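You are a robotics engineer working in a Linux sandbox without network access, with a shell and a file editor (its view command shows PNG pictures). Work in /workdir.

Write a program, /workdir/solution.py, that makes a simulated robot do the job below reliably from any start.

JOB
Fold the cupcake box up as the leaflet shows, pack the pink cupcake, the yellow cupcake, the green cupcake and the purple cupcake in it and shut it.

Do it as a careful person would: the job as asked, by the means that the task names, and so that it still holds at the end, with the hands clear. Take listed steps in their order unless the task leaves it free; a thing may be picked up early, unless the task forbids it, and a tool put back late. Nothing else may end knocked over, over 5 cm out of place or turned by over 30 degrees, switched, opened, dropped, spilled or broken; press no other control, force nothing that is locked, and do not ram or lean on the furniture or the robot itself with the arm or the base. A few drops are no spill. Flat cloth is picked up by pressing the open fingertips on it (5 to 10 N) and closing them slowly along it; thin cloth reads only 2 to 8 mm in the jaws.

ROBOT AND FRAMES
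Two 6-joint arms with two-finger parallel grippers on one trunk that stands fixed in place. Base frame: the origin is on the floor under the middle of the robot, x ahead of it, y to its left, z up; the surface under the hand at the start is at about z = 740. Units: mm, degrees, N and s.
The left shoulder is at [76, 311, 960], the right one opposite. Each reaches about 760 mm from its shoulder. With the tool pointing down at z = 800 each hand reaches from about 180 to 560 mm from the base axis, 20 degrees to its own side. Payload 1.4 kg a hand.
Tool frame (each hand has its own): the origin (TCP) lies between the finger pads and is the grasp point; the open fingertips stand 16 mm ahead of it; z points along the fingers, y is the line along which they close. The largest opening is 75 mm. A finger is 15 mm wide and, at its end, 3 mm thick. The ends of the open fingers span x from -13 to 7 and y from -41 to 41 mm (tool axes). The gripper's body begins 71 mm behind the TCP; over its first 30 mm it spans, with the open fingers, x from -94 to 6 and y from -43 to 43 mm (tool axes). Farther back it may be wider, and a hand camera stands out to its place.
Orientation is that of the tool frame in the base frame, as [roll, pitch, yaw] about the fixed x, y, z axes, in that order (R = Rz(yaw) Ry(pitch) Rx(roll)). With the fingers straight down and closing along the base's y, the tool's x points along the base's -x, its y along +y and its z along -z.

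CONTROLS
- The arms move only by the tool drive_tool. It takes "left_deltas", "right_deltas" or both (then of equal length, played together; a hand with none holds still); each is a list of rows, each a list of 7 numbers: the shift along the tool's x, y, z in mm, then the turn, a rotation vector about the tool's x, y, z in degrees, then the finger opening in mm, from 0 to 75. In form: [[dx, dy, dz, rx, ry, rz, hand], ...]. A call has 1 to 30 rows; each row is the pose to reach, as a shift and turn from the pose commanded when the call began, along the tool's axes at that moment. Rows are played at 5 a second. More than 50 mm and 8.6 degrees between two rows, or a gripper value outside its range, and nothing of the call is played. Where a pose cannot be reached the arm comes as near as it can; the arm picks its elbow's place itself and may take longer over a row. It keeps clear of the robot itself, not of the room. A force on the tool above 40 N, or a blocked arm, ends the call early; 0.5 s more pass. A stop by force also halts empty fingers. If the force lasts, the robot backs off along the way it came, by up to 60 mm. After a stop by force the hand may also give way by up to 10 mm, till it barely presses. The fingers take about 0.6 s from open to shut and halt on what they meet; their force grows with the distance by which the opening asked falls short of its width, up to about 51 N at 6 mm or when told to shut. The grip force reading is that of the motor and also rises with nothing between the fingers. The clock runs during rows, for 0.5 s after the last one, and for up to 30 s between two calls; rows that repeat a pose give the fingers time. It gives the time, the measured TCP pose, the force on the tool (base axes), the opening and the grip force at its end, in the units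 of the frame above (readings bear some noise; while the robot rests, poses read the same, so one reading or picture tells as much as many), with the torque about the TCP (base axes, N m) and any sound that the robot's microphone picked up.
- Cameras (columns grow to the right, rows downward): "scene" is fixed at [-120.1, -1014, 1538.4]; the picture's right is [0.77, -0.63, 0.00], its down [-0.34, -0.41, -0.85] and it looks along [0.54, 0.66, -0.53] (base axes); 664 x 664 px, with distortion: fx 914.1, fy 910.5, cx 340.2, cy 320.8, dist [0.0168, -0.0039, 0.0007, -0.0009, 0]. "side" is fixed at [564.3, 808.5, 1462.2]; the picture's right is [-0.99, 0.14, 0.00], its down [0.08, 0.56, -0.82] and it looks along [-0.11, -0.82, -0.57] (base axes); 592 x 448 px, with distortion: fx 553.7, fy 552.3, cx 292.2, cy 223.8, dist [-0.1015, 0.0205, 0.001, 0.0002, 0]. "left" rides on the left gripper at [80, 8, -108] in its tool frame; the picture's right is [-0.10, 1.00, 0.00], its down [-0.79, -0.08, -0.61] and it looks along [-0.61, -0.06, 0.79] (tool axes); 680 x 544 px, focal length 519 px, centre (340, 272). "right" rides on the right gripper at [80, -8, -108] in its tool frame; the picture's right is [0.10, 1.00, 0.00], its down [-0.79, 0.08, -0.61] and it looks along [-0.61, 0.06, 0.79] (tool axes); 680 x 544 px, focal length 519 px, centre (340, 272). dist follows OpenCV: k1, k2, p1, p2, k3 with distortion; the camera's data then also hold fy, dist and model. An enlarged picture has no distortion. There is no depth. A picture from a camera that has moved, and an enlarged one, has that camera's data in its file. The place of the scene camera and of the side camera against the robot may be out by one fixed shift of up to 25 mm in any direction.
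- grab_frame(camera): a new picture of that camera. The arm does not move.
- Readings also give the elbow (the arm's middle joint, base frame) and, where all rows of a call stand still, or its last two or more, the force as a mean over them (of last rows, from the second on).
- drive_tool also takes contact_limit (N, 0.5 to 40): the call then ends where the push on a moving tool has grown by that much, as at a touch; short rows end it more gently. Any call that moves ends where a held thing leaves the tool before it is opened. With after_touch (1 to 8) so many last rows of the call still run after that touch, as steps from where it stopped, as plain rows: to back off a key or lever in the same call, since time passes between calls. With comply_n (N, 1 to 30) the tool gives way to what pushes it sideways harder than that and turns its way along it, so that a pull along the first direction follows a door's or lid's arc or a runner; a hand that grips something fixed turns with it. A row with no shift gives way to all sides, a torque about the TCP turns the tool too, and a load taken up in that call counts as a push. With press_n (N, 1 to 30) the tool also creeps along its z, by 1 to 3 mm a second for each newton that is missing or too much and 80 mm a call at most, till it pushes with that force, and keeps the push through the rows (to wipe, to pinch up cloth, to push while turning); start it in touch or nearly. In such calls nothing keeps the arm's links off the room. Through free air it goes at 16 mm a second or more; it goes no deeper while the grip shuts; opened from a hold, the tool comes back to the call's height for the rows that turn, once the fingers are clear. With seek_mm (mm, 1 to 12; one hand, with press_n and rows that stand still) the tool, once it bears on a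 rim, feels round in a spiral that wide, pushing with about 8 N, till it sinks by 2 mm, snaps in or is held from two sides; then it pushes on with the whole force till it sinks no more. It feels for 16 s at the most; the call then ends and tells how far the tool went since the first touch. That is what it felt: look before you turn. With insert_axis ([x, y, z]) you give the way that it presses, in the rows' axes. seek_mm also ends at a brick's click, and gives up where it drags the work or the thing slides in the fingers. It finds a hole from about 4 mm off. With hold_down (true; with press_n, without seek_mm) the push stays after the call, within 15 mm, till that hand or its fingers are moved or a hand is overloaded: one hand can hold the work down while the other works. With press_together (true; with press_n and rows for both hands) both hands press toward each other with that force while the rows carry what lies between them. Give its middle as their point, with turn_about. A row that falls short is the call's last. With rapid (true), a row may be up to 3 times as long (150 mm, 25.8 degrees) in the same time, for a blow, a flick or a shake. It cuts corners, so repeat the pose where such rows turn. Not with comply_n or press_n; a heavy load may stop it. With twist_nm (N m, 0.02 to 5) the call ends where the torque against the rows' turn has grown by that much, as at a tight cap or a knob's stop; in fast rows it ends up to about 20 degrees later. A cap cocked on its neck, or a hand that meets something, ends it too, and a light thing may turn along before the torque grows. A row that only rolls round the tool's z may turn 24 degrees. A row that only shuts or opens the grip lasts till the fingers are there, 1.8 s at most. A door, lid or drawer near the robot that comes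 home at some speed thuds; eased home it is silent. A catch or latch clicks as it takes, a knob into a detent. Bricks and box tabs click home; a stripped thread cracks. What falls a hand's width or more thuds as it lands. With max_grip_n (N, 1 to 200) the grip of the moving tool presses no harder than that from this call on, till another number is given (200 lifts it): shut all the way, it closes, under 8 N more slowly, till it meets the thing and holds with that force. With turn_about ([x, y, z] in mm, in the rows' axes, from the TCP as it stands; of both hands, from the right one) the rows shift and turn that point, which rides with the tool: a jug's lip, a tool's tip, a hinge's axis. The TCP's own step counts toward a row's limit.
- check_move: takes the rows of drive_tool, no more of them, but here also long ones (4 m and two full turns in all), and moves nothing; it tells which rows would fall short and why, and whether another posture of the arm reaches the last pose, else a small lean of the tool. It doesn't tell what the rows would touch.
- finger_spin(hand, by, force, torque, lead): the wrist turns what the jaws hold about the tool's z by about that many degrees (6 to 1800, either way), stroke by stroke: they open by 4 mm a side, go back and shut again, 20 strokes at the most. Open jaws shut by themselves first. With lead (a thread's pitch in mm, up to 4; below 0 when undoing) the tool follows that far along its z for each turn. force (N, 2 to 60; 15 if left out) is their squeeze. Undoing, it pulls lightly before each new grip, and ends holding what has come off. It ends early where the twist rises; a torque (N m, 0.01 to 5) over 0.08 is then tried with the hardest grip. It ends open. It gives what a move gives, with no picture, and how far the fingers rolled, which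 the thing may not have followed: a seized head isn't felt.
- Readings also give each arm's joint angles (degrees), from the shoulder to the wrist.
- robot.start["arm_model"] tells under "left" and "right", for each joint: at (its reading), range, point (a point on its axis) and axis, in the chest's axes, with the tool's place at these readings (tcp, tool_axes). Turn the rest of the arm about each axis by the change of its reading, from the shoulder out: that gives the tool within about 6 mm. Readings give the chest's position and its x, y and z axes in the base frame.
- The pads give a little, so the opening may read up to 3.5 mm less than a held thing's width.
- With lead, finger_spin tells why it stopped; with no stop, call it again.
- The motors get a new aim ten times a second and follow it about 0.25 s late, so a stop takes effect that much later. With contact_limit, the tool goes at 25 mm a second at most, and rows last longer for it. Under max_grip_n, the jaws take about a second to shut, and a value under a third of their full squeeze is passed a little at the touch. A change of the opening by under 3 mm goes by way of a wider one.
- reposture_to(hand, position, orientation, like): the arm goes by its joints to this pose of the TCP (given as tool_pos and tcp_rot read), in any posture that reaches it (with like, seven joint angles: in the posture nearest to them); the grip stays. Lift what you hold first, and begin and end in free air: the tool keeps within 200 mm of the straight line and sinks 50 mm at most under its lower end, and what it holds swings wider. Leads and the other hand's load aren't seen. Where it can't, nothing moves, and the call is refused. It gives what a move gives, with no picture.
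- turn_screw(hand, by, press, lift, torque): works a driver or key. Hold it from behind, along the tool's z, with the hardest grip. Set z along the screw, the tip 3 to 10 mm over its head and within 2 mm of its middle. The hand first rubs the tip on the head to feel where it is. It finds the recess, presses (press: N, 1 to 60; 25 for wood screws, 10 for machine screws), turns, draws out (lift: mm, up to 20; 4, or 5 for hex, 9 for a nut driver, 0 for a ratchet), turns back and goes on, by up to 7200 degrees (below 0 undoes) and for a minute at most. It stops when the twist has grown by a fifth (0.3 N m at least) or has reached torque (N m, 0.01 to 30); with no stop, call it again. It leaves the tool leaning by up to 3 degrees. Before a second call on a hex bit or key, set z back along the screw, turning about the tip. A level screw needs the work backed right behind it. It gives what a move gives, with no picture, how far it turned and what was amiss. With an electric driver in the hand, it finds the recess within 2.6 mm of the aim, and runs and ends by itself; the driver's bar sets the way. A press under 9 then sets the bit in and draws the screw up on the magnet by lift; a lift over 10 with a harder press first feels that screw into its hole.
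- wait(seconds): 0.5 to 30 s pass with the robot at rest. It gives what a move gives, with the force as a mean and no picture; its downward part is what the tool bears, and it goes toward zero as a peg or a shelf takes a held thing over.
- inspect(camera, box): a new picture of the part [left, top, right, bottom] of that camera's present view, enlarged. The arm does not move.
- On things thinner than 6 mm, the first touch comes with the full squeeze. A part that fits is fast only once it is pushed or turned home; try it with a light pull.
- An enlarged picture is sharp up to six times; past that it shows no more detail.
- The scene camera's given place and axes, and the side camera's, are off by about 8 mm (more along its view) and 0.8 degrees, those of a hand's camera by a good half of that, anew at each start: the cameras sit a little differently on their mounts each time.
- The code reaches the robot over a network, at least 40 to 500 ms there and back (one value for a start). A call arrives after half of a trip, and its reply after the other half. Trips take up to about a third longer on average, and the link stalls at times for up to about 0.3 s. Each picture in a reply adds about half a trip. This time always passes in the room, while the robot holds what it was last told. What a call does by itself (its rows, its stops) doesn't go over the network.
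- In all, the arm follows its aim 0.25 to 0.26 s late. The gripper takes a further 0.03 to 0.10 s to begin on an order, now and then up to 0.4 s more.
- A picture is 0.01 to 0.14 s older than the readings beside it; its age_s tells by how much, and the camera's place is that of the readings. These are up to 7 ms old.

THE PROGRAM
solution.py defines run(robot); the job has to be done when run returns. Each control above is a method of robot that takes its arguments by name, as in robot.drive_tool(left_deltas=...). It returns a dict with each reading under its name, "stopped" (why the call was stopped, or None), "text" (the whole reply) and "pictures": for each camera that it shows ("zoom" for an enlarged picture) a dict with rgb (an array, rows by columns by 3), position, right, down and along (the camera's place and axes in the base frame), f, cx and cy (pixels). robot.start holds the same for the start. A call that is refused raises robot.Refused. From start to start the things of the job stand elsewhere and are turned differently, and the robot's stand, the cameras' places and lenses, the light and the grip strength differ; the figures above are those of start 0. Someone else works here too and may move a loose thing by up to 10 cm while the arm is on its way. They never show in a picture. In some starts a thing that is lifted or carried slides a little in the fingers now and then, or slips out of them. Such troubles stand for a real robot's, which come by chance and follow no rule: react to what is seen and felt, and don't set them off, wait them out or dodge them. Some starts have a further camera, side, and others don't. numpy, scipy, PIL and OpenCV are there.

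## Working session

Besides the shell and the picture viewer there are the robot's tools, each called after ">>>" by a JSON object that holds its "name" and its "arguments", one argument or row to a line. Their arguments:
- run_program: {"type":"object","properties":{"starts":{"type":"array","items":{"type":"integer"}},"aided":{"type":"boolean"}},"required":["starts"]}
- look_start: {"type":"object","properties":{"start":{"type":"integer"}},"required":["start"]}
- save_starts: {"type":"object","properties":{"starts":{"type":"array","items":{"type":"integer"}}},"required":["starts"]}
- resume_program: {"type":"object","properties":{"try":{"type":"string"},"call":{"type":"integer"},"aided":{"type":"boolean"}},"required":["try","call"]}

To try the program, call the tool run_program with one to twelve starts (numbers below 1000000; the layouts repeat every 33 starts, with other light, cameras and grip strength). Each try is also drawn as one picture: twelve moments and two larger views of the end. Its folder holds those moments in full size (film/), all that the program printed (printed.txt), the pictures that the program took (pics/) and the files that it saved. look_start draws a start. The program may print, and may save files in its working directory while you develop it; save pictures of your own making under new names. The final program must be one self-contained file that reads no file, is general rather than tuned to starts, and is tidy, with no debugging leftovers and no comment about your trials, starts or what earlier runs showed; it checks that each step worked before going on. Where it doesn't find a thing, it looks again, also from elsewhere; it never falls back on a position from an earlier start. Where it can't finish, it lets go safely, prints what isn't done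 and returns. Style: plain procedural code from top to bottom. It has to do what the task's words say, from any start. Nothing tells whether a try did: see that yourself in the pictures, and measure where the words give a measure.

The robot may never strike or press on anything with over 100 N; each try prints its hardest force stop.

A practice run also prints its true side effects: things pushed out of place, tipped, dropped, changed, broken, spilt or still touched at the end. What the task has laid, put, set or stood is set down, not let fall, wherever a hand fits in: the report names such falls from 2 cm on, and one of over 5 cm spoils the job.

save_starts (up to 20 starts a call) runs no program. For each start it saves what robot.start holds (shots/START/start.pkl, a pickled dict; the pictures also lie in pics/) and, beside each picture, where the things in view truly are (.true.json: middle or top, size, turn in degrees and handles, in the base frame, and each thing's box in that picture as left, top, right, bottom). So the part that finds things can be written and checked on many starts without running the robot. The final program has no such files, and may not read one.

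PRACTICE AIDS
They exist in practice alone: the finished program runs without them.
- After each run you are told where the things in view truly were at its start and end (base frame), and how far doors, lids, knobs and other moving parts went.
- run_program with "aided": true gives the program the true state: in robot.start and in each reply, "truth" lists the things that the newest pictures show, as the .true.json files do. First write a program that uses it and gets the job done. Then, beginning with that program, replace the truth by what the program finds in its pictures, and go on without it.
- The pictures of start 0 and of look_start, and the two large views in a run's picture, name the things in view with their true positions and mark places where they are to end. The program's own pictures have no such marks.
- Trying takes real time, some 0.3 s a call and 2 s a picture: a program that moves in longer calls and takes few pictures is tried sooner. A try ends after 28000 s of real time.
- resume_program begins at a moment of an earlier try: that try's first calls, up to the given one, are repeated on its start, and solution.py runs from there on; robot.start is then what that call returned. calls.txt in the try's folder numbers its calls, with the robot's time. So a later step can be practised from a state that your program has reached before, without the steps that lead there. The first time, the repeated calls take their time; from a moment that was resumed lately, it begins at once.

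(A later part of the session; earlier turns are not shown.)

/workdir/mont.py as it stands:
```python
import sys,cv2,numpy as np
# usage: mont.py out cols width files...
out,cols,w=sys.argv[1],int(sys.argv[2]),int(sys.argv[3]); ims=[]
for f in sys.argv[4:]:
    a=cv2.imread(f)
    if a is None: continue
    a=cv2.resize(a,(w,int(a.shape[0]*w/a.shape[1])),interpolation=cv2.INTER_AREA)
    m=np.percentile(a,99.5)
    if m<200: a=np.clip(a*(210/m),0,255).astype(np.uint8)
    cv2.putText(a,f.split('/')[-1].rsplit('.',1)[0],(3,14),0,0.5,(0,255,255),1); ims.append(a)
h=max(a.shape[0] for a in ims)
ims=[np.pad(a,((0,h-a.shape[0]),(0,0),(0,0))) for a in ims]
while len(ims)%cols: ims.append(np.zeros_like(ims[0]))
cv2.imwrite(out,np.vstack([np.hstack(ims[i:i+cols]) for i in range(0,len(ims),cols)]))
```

```bash
cd /workdir; ls; ls dev runs | head -100
```

```text
dev
geo.py
mk.sh
mont.py
pics
runs
shots
sl.sh
solution.py
start0
summ.py
topv.py
dev:
base0.py
cal9.pkl
e1.py
e10.py
e2.py
e3.py
e4.py
e5.py
e6.py
e7.py
e8.py
e9.py
kin.py
t_kin.py
v1.py
v2.py
v3.py
v4.py
xlib.py

runs:
002_start0
003_start0
004_start0
005_start0
006_start9
007_start19
008_start19
009_start12
010_start12
011_start12
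012_start12
013_start12
014_start12
015_start12
016_start12
017_start12
018_start12
019_start12
020_start12
021_start12
022_start10
023_start10
024_start10
025_start12
026_start12
027_start10
028_start10
```

```bash
cd /workdir; cat dev/kin.py; cat dev/xlib.py; cat mk.sh sl.sh
```

```text
import math
import numpy as np
import cv2
from scipy.spatial.transform import Rotation

TABLE_Z = 740.0
UP = np.array([0.0, 0.0, 1.0])
SIDE = {"left": 1.0, "right": -1.0}


def unit(v):
    v = np.asarray(v, float)
    return v / np.linalg.norm(v)


def rot(vector):
    """Rotation matrix of a rotation vector given in degrees."""
    return cv2.Rodrigues(np.radians(np.asarray(vector, float)))[0]


def rot_vector(R):
    return np.degrees(Rotation.from_matrix(R).as_rotvec())


def pose(R, p):
    T = np.eye(4)
    T[:3, :3] = R
    T[:3, 3] = p
    return T


def inverse(T):
    return pose(T[:3, :3].T, -T[:3, :3].T @ T[:3, 3])


def apply(T, points):
    return np.asarray(points, float) @ T[:3, :3].T + T[:3, 3]


def wrap(angle):
    return (angle + 180.0) % 360.0 - 180.0


LOW = np.array([-148.0, -88.0, 2.0, -88.0, 2.0, -118.0])
HIGH = np.array([173.0, 118.0, 175.0, 88.0, 178.0, 118.0])


def joint_angles(hand, T):
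    """The six joint angles that put the tool at T (elbow up), or None when it is out of reach."""
    s = SIDE[hand]
    x, z = T[:3, 0], T[:3, 2]
    w = T[:3, 3] - 166.2 * z - 44.2 * x - np.array([60.0, 300.0 * s, 960.0])
    azimuth = math.atan2(w[1], w[0])
    radial = np.array([math.cos(azimuth), math.sin(azimuth), 0.0])
    lateral = np.array([-radial[1], radial[0], 0.0])
    pitch = math.atan2(z @ radial, z[2]) % (2 * math.pi)
    r = math.hypot(w[0], w[1]) - 20.0 - 74.0 * math.sin(pitch)
    h = w[2] - 74.0 * math.cos(pitch)
    c = (r * r + h * h - 264.0 ** 2 - 252.2 ** 2) / (2 * 264.0 * 252.2)
    if abs(c) > 1:
        return None
    elbow = math.acos(c)
    shoulder = math.atan2(r, h) - math.atan2(252.2 * math.sin(elbow), 264.0 + 252.2 * math.cos(elbow))
    elbow += math.radians(13.75)
    swing = math.asin(max(-1.0, min(1.0, z @ lateral)))
    x0 = math.cos(pitch) * radial - math.sin(pitch) * UP
    roll = math.atan2(x @ np.cross(z, x0), x @ x0)
    q = np.degrees([-s * azimuth, shoulder, elbow, pitch - shoulder - elbow, s * swing, -s * roll])
    q[4] += 90.0
    return q


def joint_margin(hand, T):
    """Degrees to the nearest joint limit or to the stretched elbow; negative when out of reach."""
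    q = joint_angles(hand, T)
    if q is None:
        return -90.0
    return min((q - LOW).min(), (HIGH - q).min(), q[2] - 25.0)


def chain(hand, q):
    """Tool pose for these joint angles, with a point on each joint's axis and the axes."""
    s = SIDE[hand]
    azimuth = math.radians(-s * q[0])
    radial = np.array([math.cos(azimuth), math.sin(azimuth), 0.0])
    lateral = np.array([-radial[1], radial[0], 0.0])

    def leaning(angle):
        return radial * math.sin(math.radians(angle)) + UP * math.cos(math.radians(angle))

    pitch = q[1] + q[2] + q[3]
    base = np.array([60.0, 300.0 * s, 960.0])
    shoulder = base + 20.0 * radial
    elbow = shoulder + 264.0 * leaning(q[1])
    wrist = elbow + 252.2 * leaning(q[1] + q[2] - 13.75)
    swivel = wrist + 74.0 * leaning(pitch)
    x0 = leaning(pitch + 90.0)
    swing = math.radians(s * (q[4] - 90.0))
    z = leaning(pitch) * math.cos(swing) + lateral * math.sin(swing)
    y0 = lateral * math.cos(swing) - leaning(pitch) * math.sin(swing)
    roll = math.radians(-s * q[5])
    x = x0 * math.cos(roll) + y0 * math.sin(roll)
    y = y0 * math.cos(roll) - x0 * math.sin(roll)
    T = pose(np.stack([x, y, z], 1), swivel + 166.2 * z + 44.2 * x)
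    return (T, np.array([base, shoulder, elbow, wrist, swivel, swivel]),
            np.array([-s * UP, lateral, lateral, lateral, -s * x0, -s * z]))

import time, pickle
np.set_printoptions(precision=1, suppress=True, linewidth=200)
LOG=open('log.txt','w')
def log(*a): print(*a,file=LOG,flush=True)
def save(name,rgb): cv2.imwrite(name+'.jpg',np.ascontiguousarray(rgb[...,::-1]),[1,92])
def meas(r,h): return pose(Rotation.from_euler('xyz',r[h+'_tcp_rot'],degrees=True).as_matrix(), r[h+'_tool_pos'])
def project(c,P):
    d=np.asarray(P,float)-c['position']; z=d@c['along']
    return np.stack([c['f']*(d@c['right'])/z+c['cx'],c.get('fy',c['f'])*(d@c['down'])/z+c['cy']],-1)
def orient(z,x):
    z=unit(z); x=unit(np.asarray(x,float)-z*(z@x)); return np.stack([x,np.cross(z,x),z],1)
def az(a): return np.array([math.cos(math.radians(a)),math.sin(math.radians(a)),0])
def tilted(a,t): return az(a)*math.sin(math.radians(t))-UP*math.cos(math.radians(t))
def tip(R,p,off=(0,0,16)): return pose(R,np.asarray(p,float)-R@np.asarray(off,float))
def between(A,B,t): return pose(A[:3,:3]@rot(t*rot_vector(A[:3,:3].T@B[:3,:3])),A[:3,3]*(1-t)+B[:3,3]*t)
class X: pass
S=X()
def init(robot):
    S.robot=robot; S.r=robot.start
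    S.cmd={h:meas(S.r,h) for h in SIDE}; S.op={h:min(75,max(0,S.r[h+'_opening'])) for h in SIDE}; S.n=0; S.th={}
    upd(S.r)
def upd(r):
    for t in r.get('truth',[]): S.th[t['name'].replace('cupcake box ','')]=t
def boxT():
    b=S.th['cupcake box']; return pose(rot([0,0,b['yaw']]),[*b['centre'][:2],740])
def angles(r=None):
    r=r or S.r; s=''
    for t in r.get('truth',[]):
        if t['name']=='cupcake box' and (t['centre'][:2],t['yaw'],t['tilt'])!=getattr(S,'lastbox',0): S.lastbox=(t['centre'][:2],t['yaw'],t['tilt']); s+=f"box {t['centre']} {t['yaw']} tilt {t['tilt']} "
        if 'now' in t and abs(t['now'])>0.6: s+=''.join(w[0] for w in t['name'].split()[2:]).upper()+('d' if t['name'].endswith('lid') else '')+'=%.0f '%t['now']
    return s
def go(h,Ts,op=None,step=30,turn=7,hold=0,tag='',**k):
    if isinstance(Ts,np.ndarray) and Ts.ndim==2: Ts=[Ts]
    ops=op if isinstance(op,(list,tuple,np.ndarray)) else [S.op[h] if op is None else op]*len(Ts)
    path=[]; A=S.cmd[h]
    for B,o in zip(Ts,ops):
        n=int(max(np.linalg.norm(B[:3,3]-A[:3,3])/step,np.linalg.norm(rot_vector(A[:3,:3].T@B[:3,:3]))/turn)+0.999) or 1
        path+=[(between(A,B,(i+1)/n),o) for i in range(n)]; A=B
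    path+=[path[-1]]*hold
    while path:
        part,path=path[:30],path[30:]
        if len(part)>20 and np.linalg.norm(rot_vector(S.cmd[h][:3,:3].T@part[20][0][:3,:3]))>100: part,path=part[:20],part[20:]+path
        rows=[]
        for T,o in part:
            D=inverse(S.cmd[h])@T; rows.append([float(v) for v in (*D[:3,3],*rot_vector(D[:3,:3]),o)])
        kk=dict(k); hh=getattr(S,'holding',None)
        if hh and hh!=h: kk[hh+'_deltas']=[[0,0,0,0,0,0,float(S.op[hh])]]*len(rows)
        r=S.r=S.robot.drive_tool(**{h+'_deltas':rows},**kk); upd(r); M=meas(r,h); S.op[h]=part[-1][1]
        if r['stopped'] and 'in row' in r['stopped']:
            i=int(r['stopped'].split('in row')[1].split()[0].strip(':,'))-1
            A=part[i-1][0] if i else S.cmd[h]; B=part[i][0]; d=B[:3,3]-A[:3,3]
            t=float((M[:3,3]-A[:3,3])@d/max(d@d,1e-6)); S.cmd[h]=between(A,B,t); S.op[h]=part[i][1]
            break
        S.cmd[h]=part[-1][0].copy()
    T=S.cmd[h]
    o='left' if h=='right' else 'right'
    odd=[l for l in r['text'].split('\n') if not l.startswith(('left_','right_','time','chest')) and 'joints allow' not in l and 'changed by as much' not in l]
    if odd: log('   ODD',odd)
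    if getattr(S,'both',0) and tag is not None: log('      other',apply(inverse(S.B)@meas(r,o),[0,0,16]),S.B[:3,:3].T@r[o+'_wrist_force'],'own',S.B[:3,:3].T@r[h+'_wrist_force'])
    pickle.dump((S.cmd,S.op,S.th,getattr(S,'B',None)),open('st_%.1f.pkl'%r['time'],'wb'))
    try: F=felt(h)[0]
    except Exception: F=None
    Bi=inverse(S.B) if hasattr(S,'B') else np.eye(4)
    if tag is not None: log(tag,h[0],'t%.0f'%r['time'],apply(Bi@M,[0,0,16]),'F',None if F is None else Bi[:3,:3]@F,'op',r[h+'_opening'],(r['stopped'] or '')[:70],angles(),[l for l in r['text'].split('\n') if 'sound' in l or 'click' in l or 'hear' in l] or '')
    return r
def shift(h,d,**k):
    T=S.cmd[h].copy(); T[:3,3]+=d; return go(h,T,**k)
def snap(cam,P=None,half=130,name=None):
    S.n+=1
    if P is None: r=S.robot.grab_frame(camera=cam); p=r['pictures'][cam]
    else:
        c=S.cams[cam]; u=project(c,P); hh=half*c['f']/np.linalg.norm(np.asarray(P)-c['position'])
        H,W=c['rgb'].shape[:2]; u=np.clip(u,hh,[W-hh,H-hh])
        r=S.robot.inspect(camera=cam,box=[int(u[0]-hh),int(u[1]-hh),int(u[0]+hh),int(u[1]+hh)]); p=r['pictures']['zoom']
    save(name or f's{S.n:02d}',p['rgb']); upd(r); log('snap',S.n,cam,angles(r)); return p
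def loadcams(n): S.cams=pickle.load(open(f'/workdir/shots/{n}/start.pkl','rb'))['pictures']
KP=np.array([80,80,80,10,10,10.])
def loaded(h,T,F,off=(0,0,16)):
    q=joint_angles(h,T); _,p,a=chain(h,q)
    tau=np.cross(a,(apply(T,off)-p)/1000)@np.asarray(F,float)
    return chain(h,q+np.degrees(tau/KP))[0]
def felt(h,off=(0,0,16)):
    M=meas(S.r,h); q=joint_angles(h,M); _,p,a=chain(h,q); dq=joint_angles(h,S.cmd[h])-q
    J=np.cross(a,(apply(M,off)-p)/1000); w=1/np.array([.5,.5,.5,.1,.1,.1])
    return np.linalg.lstsq(J*w[:,None],np.radians(dq)*KP*w,rcond=None)[0],dq
def chk(h,T):
    m=joint_margin(h,T)
    if m<1: raise RuntimeError(f'reach {h} {m} {T[:3,3]} {joint_angles(h,T)}')
    return T
def ask(h,T):
    D=inverse(S.cmd[h])@T
    t=S.robot.check_move(**{h+'_deltas':[[float(v) for v in (*D[:3,3],*rot_vector(D[:3,:3]),S.op[h])]]})['text']
    if 'every row' not in t: log('CHECK',T[:3,3],t)
    return 'every row' in t

def resume(robot,tr):
    init(robot); S.cmd,S.op,th,S.B=pickle.load(open('/workdir/runs/%s/st_%.1f.pkl'%(tr,robot.start['time']),'rb')); th.update(S.th); S.th=th
def go2(paths,ops=None,step=40,turn=7.5,hold=0,tag='',**k):
    """paths: hand -> list of poses (same length)"""
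    ops=ops or {}; hs=list(paths); N=len(paths[hs[0]]); path={h:[] for h in hs}; A={h:S.cmd[h] for h in hs}
    for i in range(N):
        n=max(int(max(np.linalg.norm(paths[h][i][:3,3]-A[h][:3,3])/step,np.linalg.norm(rot_vector(A[h][:3,:3].T@paths[h][i][:3,:3]))/turn)+0.999) for h in hs) or 1
        for h in hs:
            o=ops.get(h,S.op[h]); o=o[i] if isinstance(o,(list,tuple,np.ndarray)) else o
            path[h]+=[(between(A[h],paths[h][i],(j+1)/n),o) for j in range(n)]; A[h]=paths[h][i]
    for h in hs: path[h]+=[path[h][-1]]*hold
    for s in range(0,len(path[hs[0]]),30):
        kk=dict(k)
        for h in hs:
            kk[h+'_deltas']=[[float(v) for v in (*(inverse(S.cmd[h])@T)[:3,3],*rot_vector((inverse(S.cmd[h])@T)[:3,:3]),o)] for T,o in path[h][s:s+30]]
        r=S.r=S.robot.drive_tool(**kk); upd(r)
        for h in hs: S.cmd[h],S.op[h]=path[h][s:s+30][-1]
        if r['stopped']: log('STOP',r['stopped']); raise RuntimeError(r['stopped'])
    odd=[l for l in r['text'].split('\n') if not l.startswith(('left_','right_','time','chest')) and 'joints allow' not in l]
    if odd: log('   ODD',odd)
    pickle.dump((S.cmd,S.op,S.th,getattr(S,'B',None)),open('st_%.1f.pkl'%r['time'],'wb'))
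    Bi=inverse(S.B)
    if tag is not None: log(tag,'t%.0f'%r['time'],*[x for h in hs for x in (h[0],apply(Bi@meas(r,h),[0,0,16]),'F',-Bi[:3,:3]@r[h+'_wrist_force'],'%.1f'%r[h+'_opening'])],angles())
    return r
#!/bin/bash
cd /workdir; cat dev/kin.py dev/xlib.py "$@" > solution.py
#!/bin/bash
cd /workdir; d=$(ls -d runs/* | tail -1); cat $d/log.txt | sed 's/stopped in row.*tool ch[a-z ]*/STOP/; s/box \[//; s/\.0\b//g; s/  */ /g; s/tilt 0 //; s/, /,/g; s/\[ /[/g' | cut -c1-${1:-170}
```

View /workdir/start0/pics/000_scene.png

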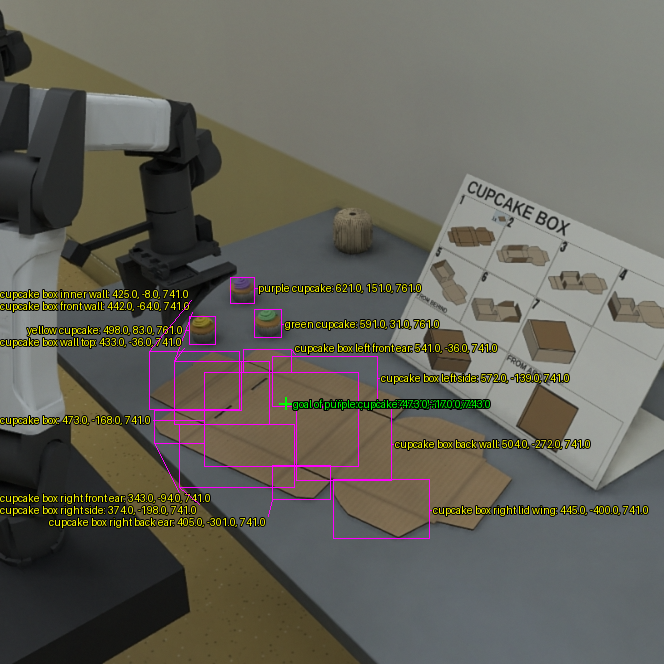

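```bash
cd /workdir; ls runs/002_start0 | head -30; cat dev/e8.py; cat dev/e9.py; cat dev/e10.py
```

```text
calls.txt
film
film.png
pics
printed.txt
solution.py
z0.png
z1.png
z2.png
z3.png
z4.png
z5.png
z6.png
def run(robot):
    init(robot); loadcams(10); B=S.B=boxT(); b=lambda *p: apply(B,p); d=lambda *v: B[:3,:3]@np.array(v,float)
    h='right'
    def Rt(phi): # hand leans inward (-x) by phi
        return orient(-UP*math.cos(math.radians(phi))+d(1,0,0)*math.sin(math.radians(phi)),d(0,1,0))
    sy=np.sign(Rt(0)[:,1]@d(1,0,0)); thumb=lambda w:(0,-sy*w/2,16); outer=lambda w:(0,sy*w/2,16)
    go2({h:[tip(Rt(0),b(60,50,120),thumb(75)),tip(Rt(-10),b(60,50,30),thumb(75))]},hold=1)
    T=tip(Rt(-10),b(60,50,3),thumb(75))
    go2({h:[T]+[loaded(h,T,[0,0,-f],thumb(75)) for f in (5,10,15,20)]},hold=1)
    snap(h)
    go2({h:[S.cmd[h]]},{h:0},hold=2,max_grip_n=14); log(S.r['right_gripper_force'])
    snap(h)
    w=S.r[h+'_opening']; p=apply(meas(S.r,h),thumb(w)); p[2]=744
    for phi in (-8,-6,-4,-2,0,3,6,10,15,20,25,30):
        w=S.r[h+'_opening']
        go2({h:[loaded(h,tip(Rt(phi),p,thumb(w)),[0,0,-22],thumb(w))]},tag=None); log(phi,S.r['right_opening'],S.r['right_gripper_force'],S.th['right side']['now'],apply(inverse(B)@meas(S.r,h),outer(w)),apply(inverse(B)@meas(S.r,h),thumb(w)),'M %.2f'%((np.array(S.r['right_moment'])+np.cross((meas(S.r,h)[:3,3]-apply(meas(S.r,h),thumb(w)))/1000,S.r['right_wrist_force']))@d(0,1,0)))
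        if S.r[h+'_opening']<45: break
    snap(h)
    go2({h:[tip(Rt(phi),p+[0,0,2],thumb(w))]},{h:75},hold=2)
    r=robot.wait(seconds=3); log(angles(r))
def run(robot):
    resume(robot,'024_start10'); loadcams(10); h='right'
    log(S.th['right side']['now'])
    for k in range(4): r=robot.wait(seconds=30); upd(r); log(S.th['right side']['now'],r['right_moment'])
    T=S.cmd[h].copy(); T[:3,3]-=T[:3,2]*40
    go2({h:[S.cmd[h],T]},{h:75}); log('rest',S.th['right side']['now'])
    r=robot.wait(seconds=30); upd(r); log('  30 s later',S.th['right side']['now'])
def run(robot):
    init(robot); loadcams(12); S.B=boxT(); b=lambda *p: apply(S.B,p); d=lambda *v: S.B[:3,:3]@np.array(v,float)
    h='right'
    def Rt(phi,gam=0,psi=0): # hand leans inward by phi, toward the camera by gam; psi>0: rear vertex leads
        u=d(-1,0,0); e=d(0,1,0); n=np.cross(UP,u)@e
        return rot(np.cross(UP,u)*phi)@rot(UP*psi*n)@rot(np.cross(UP,e)*gam)@orient(-UP,e)
    sy=np.sign(Rt(0)[:,1]@d(1,0,0)); thumb=lambda w,x=6.5:(x,-sy*w/2,16); outer=lambda w,x=6.5:(x,sy*w/2,16)
    go2({h:[tip(Rt(0),b(63,0,120),thumb(75)),tip(Rt(0),b(63,0,30),thumb(75))]},hold=1,tag=None)
    zs=[]
    for phi,off,x in ((-8,outer(75,0),138),(4,thumb(75,0),63)):
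        T=tip(Rt(phi),b(x,0,3),off)
        go2({h:[tip(Rt(phi),b(x,0,15),off),T]+[loaded(h,T,[0,0,-f],off) for f in (5,10,15)]},hold=1,tag=None)
        z=apply(inverse(S.B)@meas(S.r,h),off); zs.append(z[2])
        go2({h:[T,tip(Rt(phi),b(x,0,15),off)]},tag=None)
    level=math.degrees((zs[0]-zs[1])/75); log('level',level,zs)
    for N,gam,psi,g0 in ((16,25,0,0),(16,25,10,0),(16,0,10,0),(16,0,-10,0),(10,25,10,0),(16,20,0,20)):
        S.B=boxT(); log('TRIAL',N,gam,psi,g0)
        T=tip(Rt(level,g0,psi),b(62,0,zs[1]),thumb(75))
        go2({h:[tip(Rt(level,g0,psi),b(62,0,15),thumb(75)),T]+[loaded(h,T,[0,0,-f],(0,0,16)) for f in (8,15,22)]},{h:75},hold=1,tag=None,max_grip_n=N)
        go2({h:[S.cmd[h]]},{h:0},hold=0,tag=None,max_grip_n=N)
        w=S.r[h+'_opening']; p=apply(meas(S.r,h),thumb(w)); p[2]=740+zs[1]; out=['w%.1f f%.0f'%(w,S.r['right_gripper_force'])]
        steps=[(0,g0+(gam-g0)*t,psi) for t in (.33,.66,1)]*(gam!=g0)+[(0,gam,0)]*(gam>0 and psi!=0)+[(x,gam,0 if gam else psi) for x in (3,6,10,15,20)]
        for phi,g,ps in steps:
            w=S.r[h+'_opening']
            go2({h:[chk(h,loaded(h,tip(Rt(level+phi,g,ps),p,thumb(w)),[0,0,-22],thumb(w if phi else 0)))]},tag=None)
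            out.append('%d/%d:%.1f(%.0f)'%(phi,g,S.th['right side']['now'],S.r['right_opening']))
            if S.r[h+'_opening']<55: break
        log(*out)
        ok=S.th['right side']['now']>12
        go2({h:[S.cmd[h]]},{h:75},tag=None,max_grip_n=200)
        M=meas(S.r,h); M[2,3]+=15; go2({h:[M]},tag=None)
        if ok:
            T=tip(Rt(0),b(118,0,8),thumb(75)); go2({h:[tip(Rt(0),b(118,0,40),thumb(75)),T,loaded(h,T,[0,0,-15],thumb(75)),T,tip(Rt(0),b(118,0,40),thumb(75))]},tag='flatten')
            if S.th['right side']['now']>1.5: break
```

```bash
cd /workdir; python mont.py pics/leaf.png 3 500 runs/002_start0/z*.png; python -c "
import json;d=json.load(open('shots/9/pics/'+[f for f in __import__('os').listdir('shots/9/pics') if 'scene.true' in f][0]))
for t in (d if isinstance(d,list) else d.get('things',d)): print(t)
"
```

```text
{'name': 'cupcake box', 'centre': [437.0, -223.0, 741.0], 'size': [153.0, 163.0, 3.0], 'yaw': 178.0, 'tilt': 0, 'foot_top_z': [740.0, 743.0], 'box': [329, 317, 466, 420]}
{'name': 'pink cupcake', 'centre': [456.0, 33.0, 761.0], 'size': [43.0, 43.0, 43.0], 'yaw': 3.0, 'tilt': 0, 'foot_top_z': [740.0, 783.0], 'box': [311, 255, 333, 279]}
{'name': 'cupcake box inside', 'top': [437.0, -225.0, 743.0], 'size': [126.0, 126.0], 'yaw': 178.0}
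{'name': 'yellow cupcake', 'centre': [350.0, 187.0, 761.0], 'size': [43.0, 43.0, 43.0], 'yaw': -129.0, 'tilt': 0, 'foot_top_z': [740.0, 783.0], 'box': [226, 230, 246, 254]}
{'name': 'green cupcake', 'centre': [349.0, 94.0, 761.0], 'size': [43.0, 43.0, 43.0], 'yaw': 133.0, 'tilt': 0, 'foot_top_z': [740.0, 783.0], 'box': [245, 256, 269, 281]}
{'name': 'purple cupcake', 'centre': [472.0, 194.0, 761.0], 'size': [43.0, 43.0, 43.0], 'yaw': 162.0, 'tilt': 0, 'foot_top_z': [740.0, 783.0], 'box': [281, 210, 298, 228]}
{'name': 'cupcake box right side', 'centre': [334.0, -220.0, 741.0], 'moves': 'turns', 'axis': [0.03, 1.0, 0.0], 'pivot': [361.0, -221.0, 741.0], 'now': -0.0, 'shut_open': [90.0, 0.0], 'box': [302, 351, 384, 434]}
{'name': 'cupcake box right front ear', 'centre': [337.0, -113.0, 741.0], 'handles': [[342.0, -90.0, 741.0]], 'moves': 'turns', 'axis': [1.0, -0.03, 0.0], 'pivot': [336.0, -142.0, 741.0], 'now': -0.0, 'shut_open': [90.0, 0.0], 'box': [292, 329, 329, 362]}
{'name': 'cupcake box right back ear', 'centre': [331.0, -328.0, 741.0], 'handles': [[335.0, -351.0, 741.0]], 'moves': 'turns', 'axis': [-1.0, 0.03, 0.0], 'pivot': [331.0, -298.0, 741.0], 'now': 0.0, 'shut_open': [90.0, 0.0], 'box': [355, 419, 406, 462]}
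{'name': 'cupcake box front wall', 'centre': [440.0, -115.0, 741.0], 'moves': 'turns', 'axis': [1.0, -0.03, 0.0], 'pivot': [439.0, -142.0, 741.0], 'now': -0.0, 'shut_open': [90.0, 0.0], 'box': [313, 298, 405, 350]}
{'name': 'cupcake box back wall', 'centre': [434.0, -331.0, 741.0], 'moves': 'turns', 'axis': [-1.0, 0.03, 0.0], 'pivot': [435.0, -305.0, 741.0], 'now': -0.0, 'shut_open': [90.0, 0.0], 'box': [385, 379, 488, 448]}
{'name': 'cupcake box wall top', 'centre': [441.0, -85.0, 741.0], 'moves': 'turns', 'axis': [1.0, -0.03, 0.0], 'pivot': [441.0, -89.0, 741.0], 'now': -0.0, 'shut_open': [90.0, 0.0], 'box': [314, 297, 387, 329]}
{'name': 'cupcake box inner wall', 'centre': [442.0, -56.0, 741.0], 'handles': [[442.0, -38.0, 741.0]], 'moves': 'turns', 'axis': [1.0, -0.03, 0.0], 'pivot': [441.0, -82.0, 741.0], 'now': -0.0, 'shut_open': [90.0, 0.0], 'box': [301, 286, 384, 327]}
{'name': 'cupcake box left side', 'centre': [540.0, -226.0, 741.0], 'moves': 'turns', 'axis': [-0.03, -1.0, 0.0], 'pivot': [514.0, -225.0, 741.0], 'now': -0.0, 'shut_open': [90.0, 0.0], 'box': [407, 307, 490, 378]}
{'name': 'cupcake box left front ear', 'centre': [543.0, -118.0, 741.0], 'handles': [[533.0, -96.0, 741.0]], 'moves': 'turns', 'axis': [1.0, -0.03, 0.0], 'pivot': [543.0, -148.0, 741.0], 'now': -0.0, 'shut_open': [90.0, 0.0], 'box': [388, 290, 430, 317]}
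{'name': 'cupcake box right lid wing', 'centre': [339.0, -435.0, 741.0], 'handles': [[322.0, -447.0, 741.0]], 'moves': 'turns', 'axis': [0.03, 1.0, 0.0], 'pivot': [359.0, -432.0, 741.0], 'now': 0.0, 'shut_open': [90.0, 0.0], 'box': [403, 449, 476, 536]}
```

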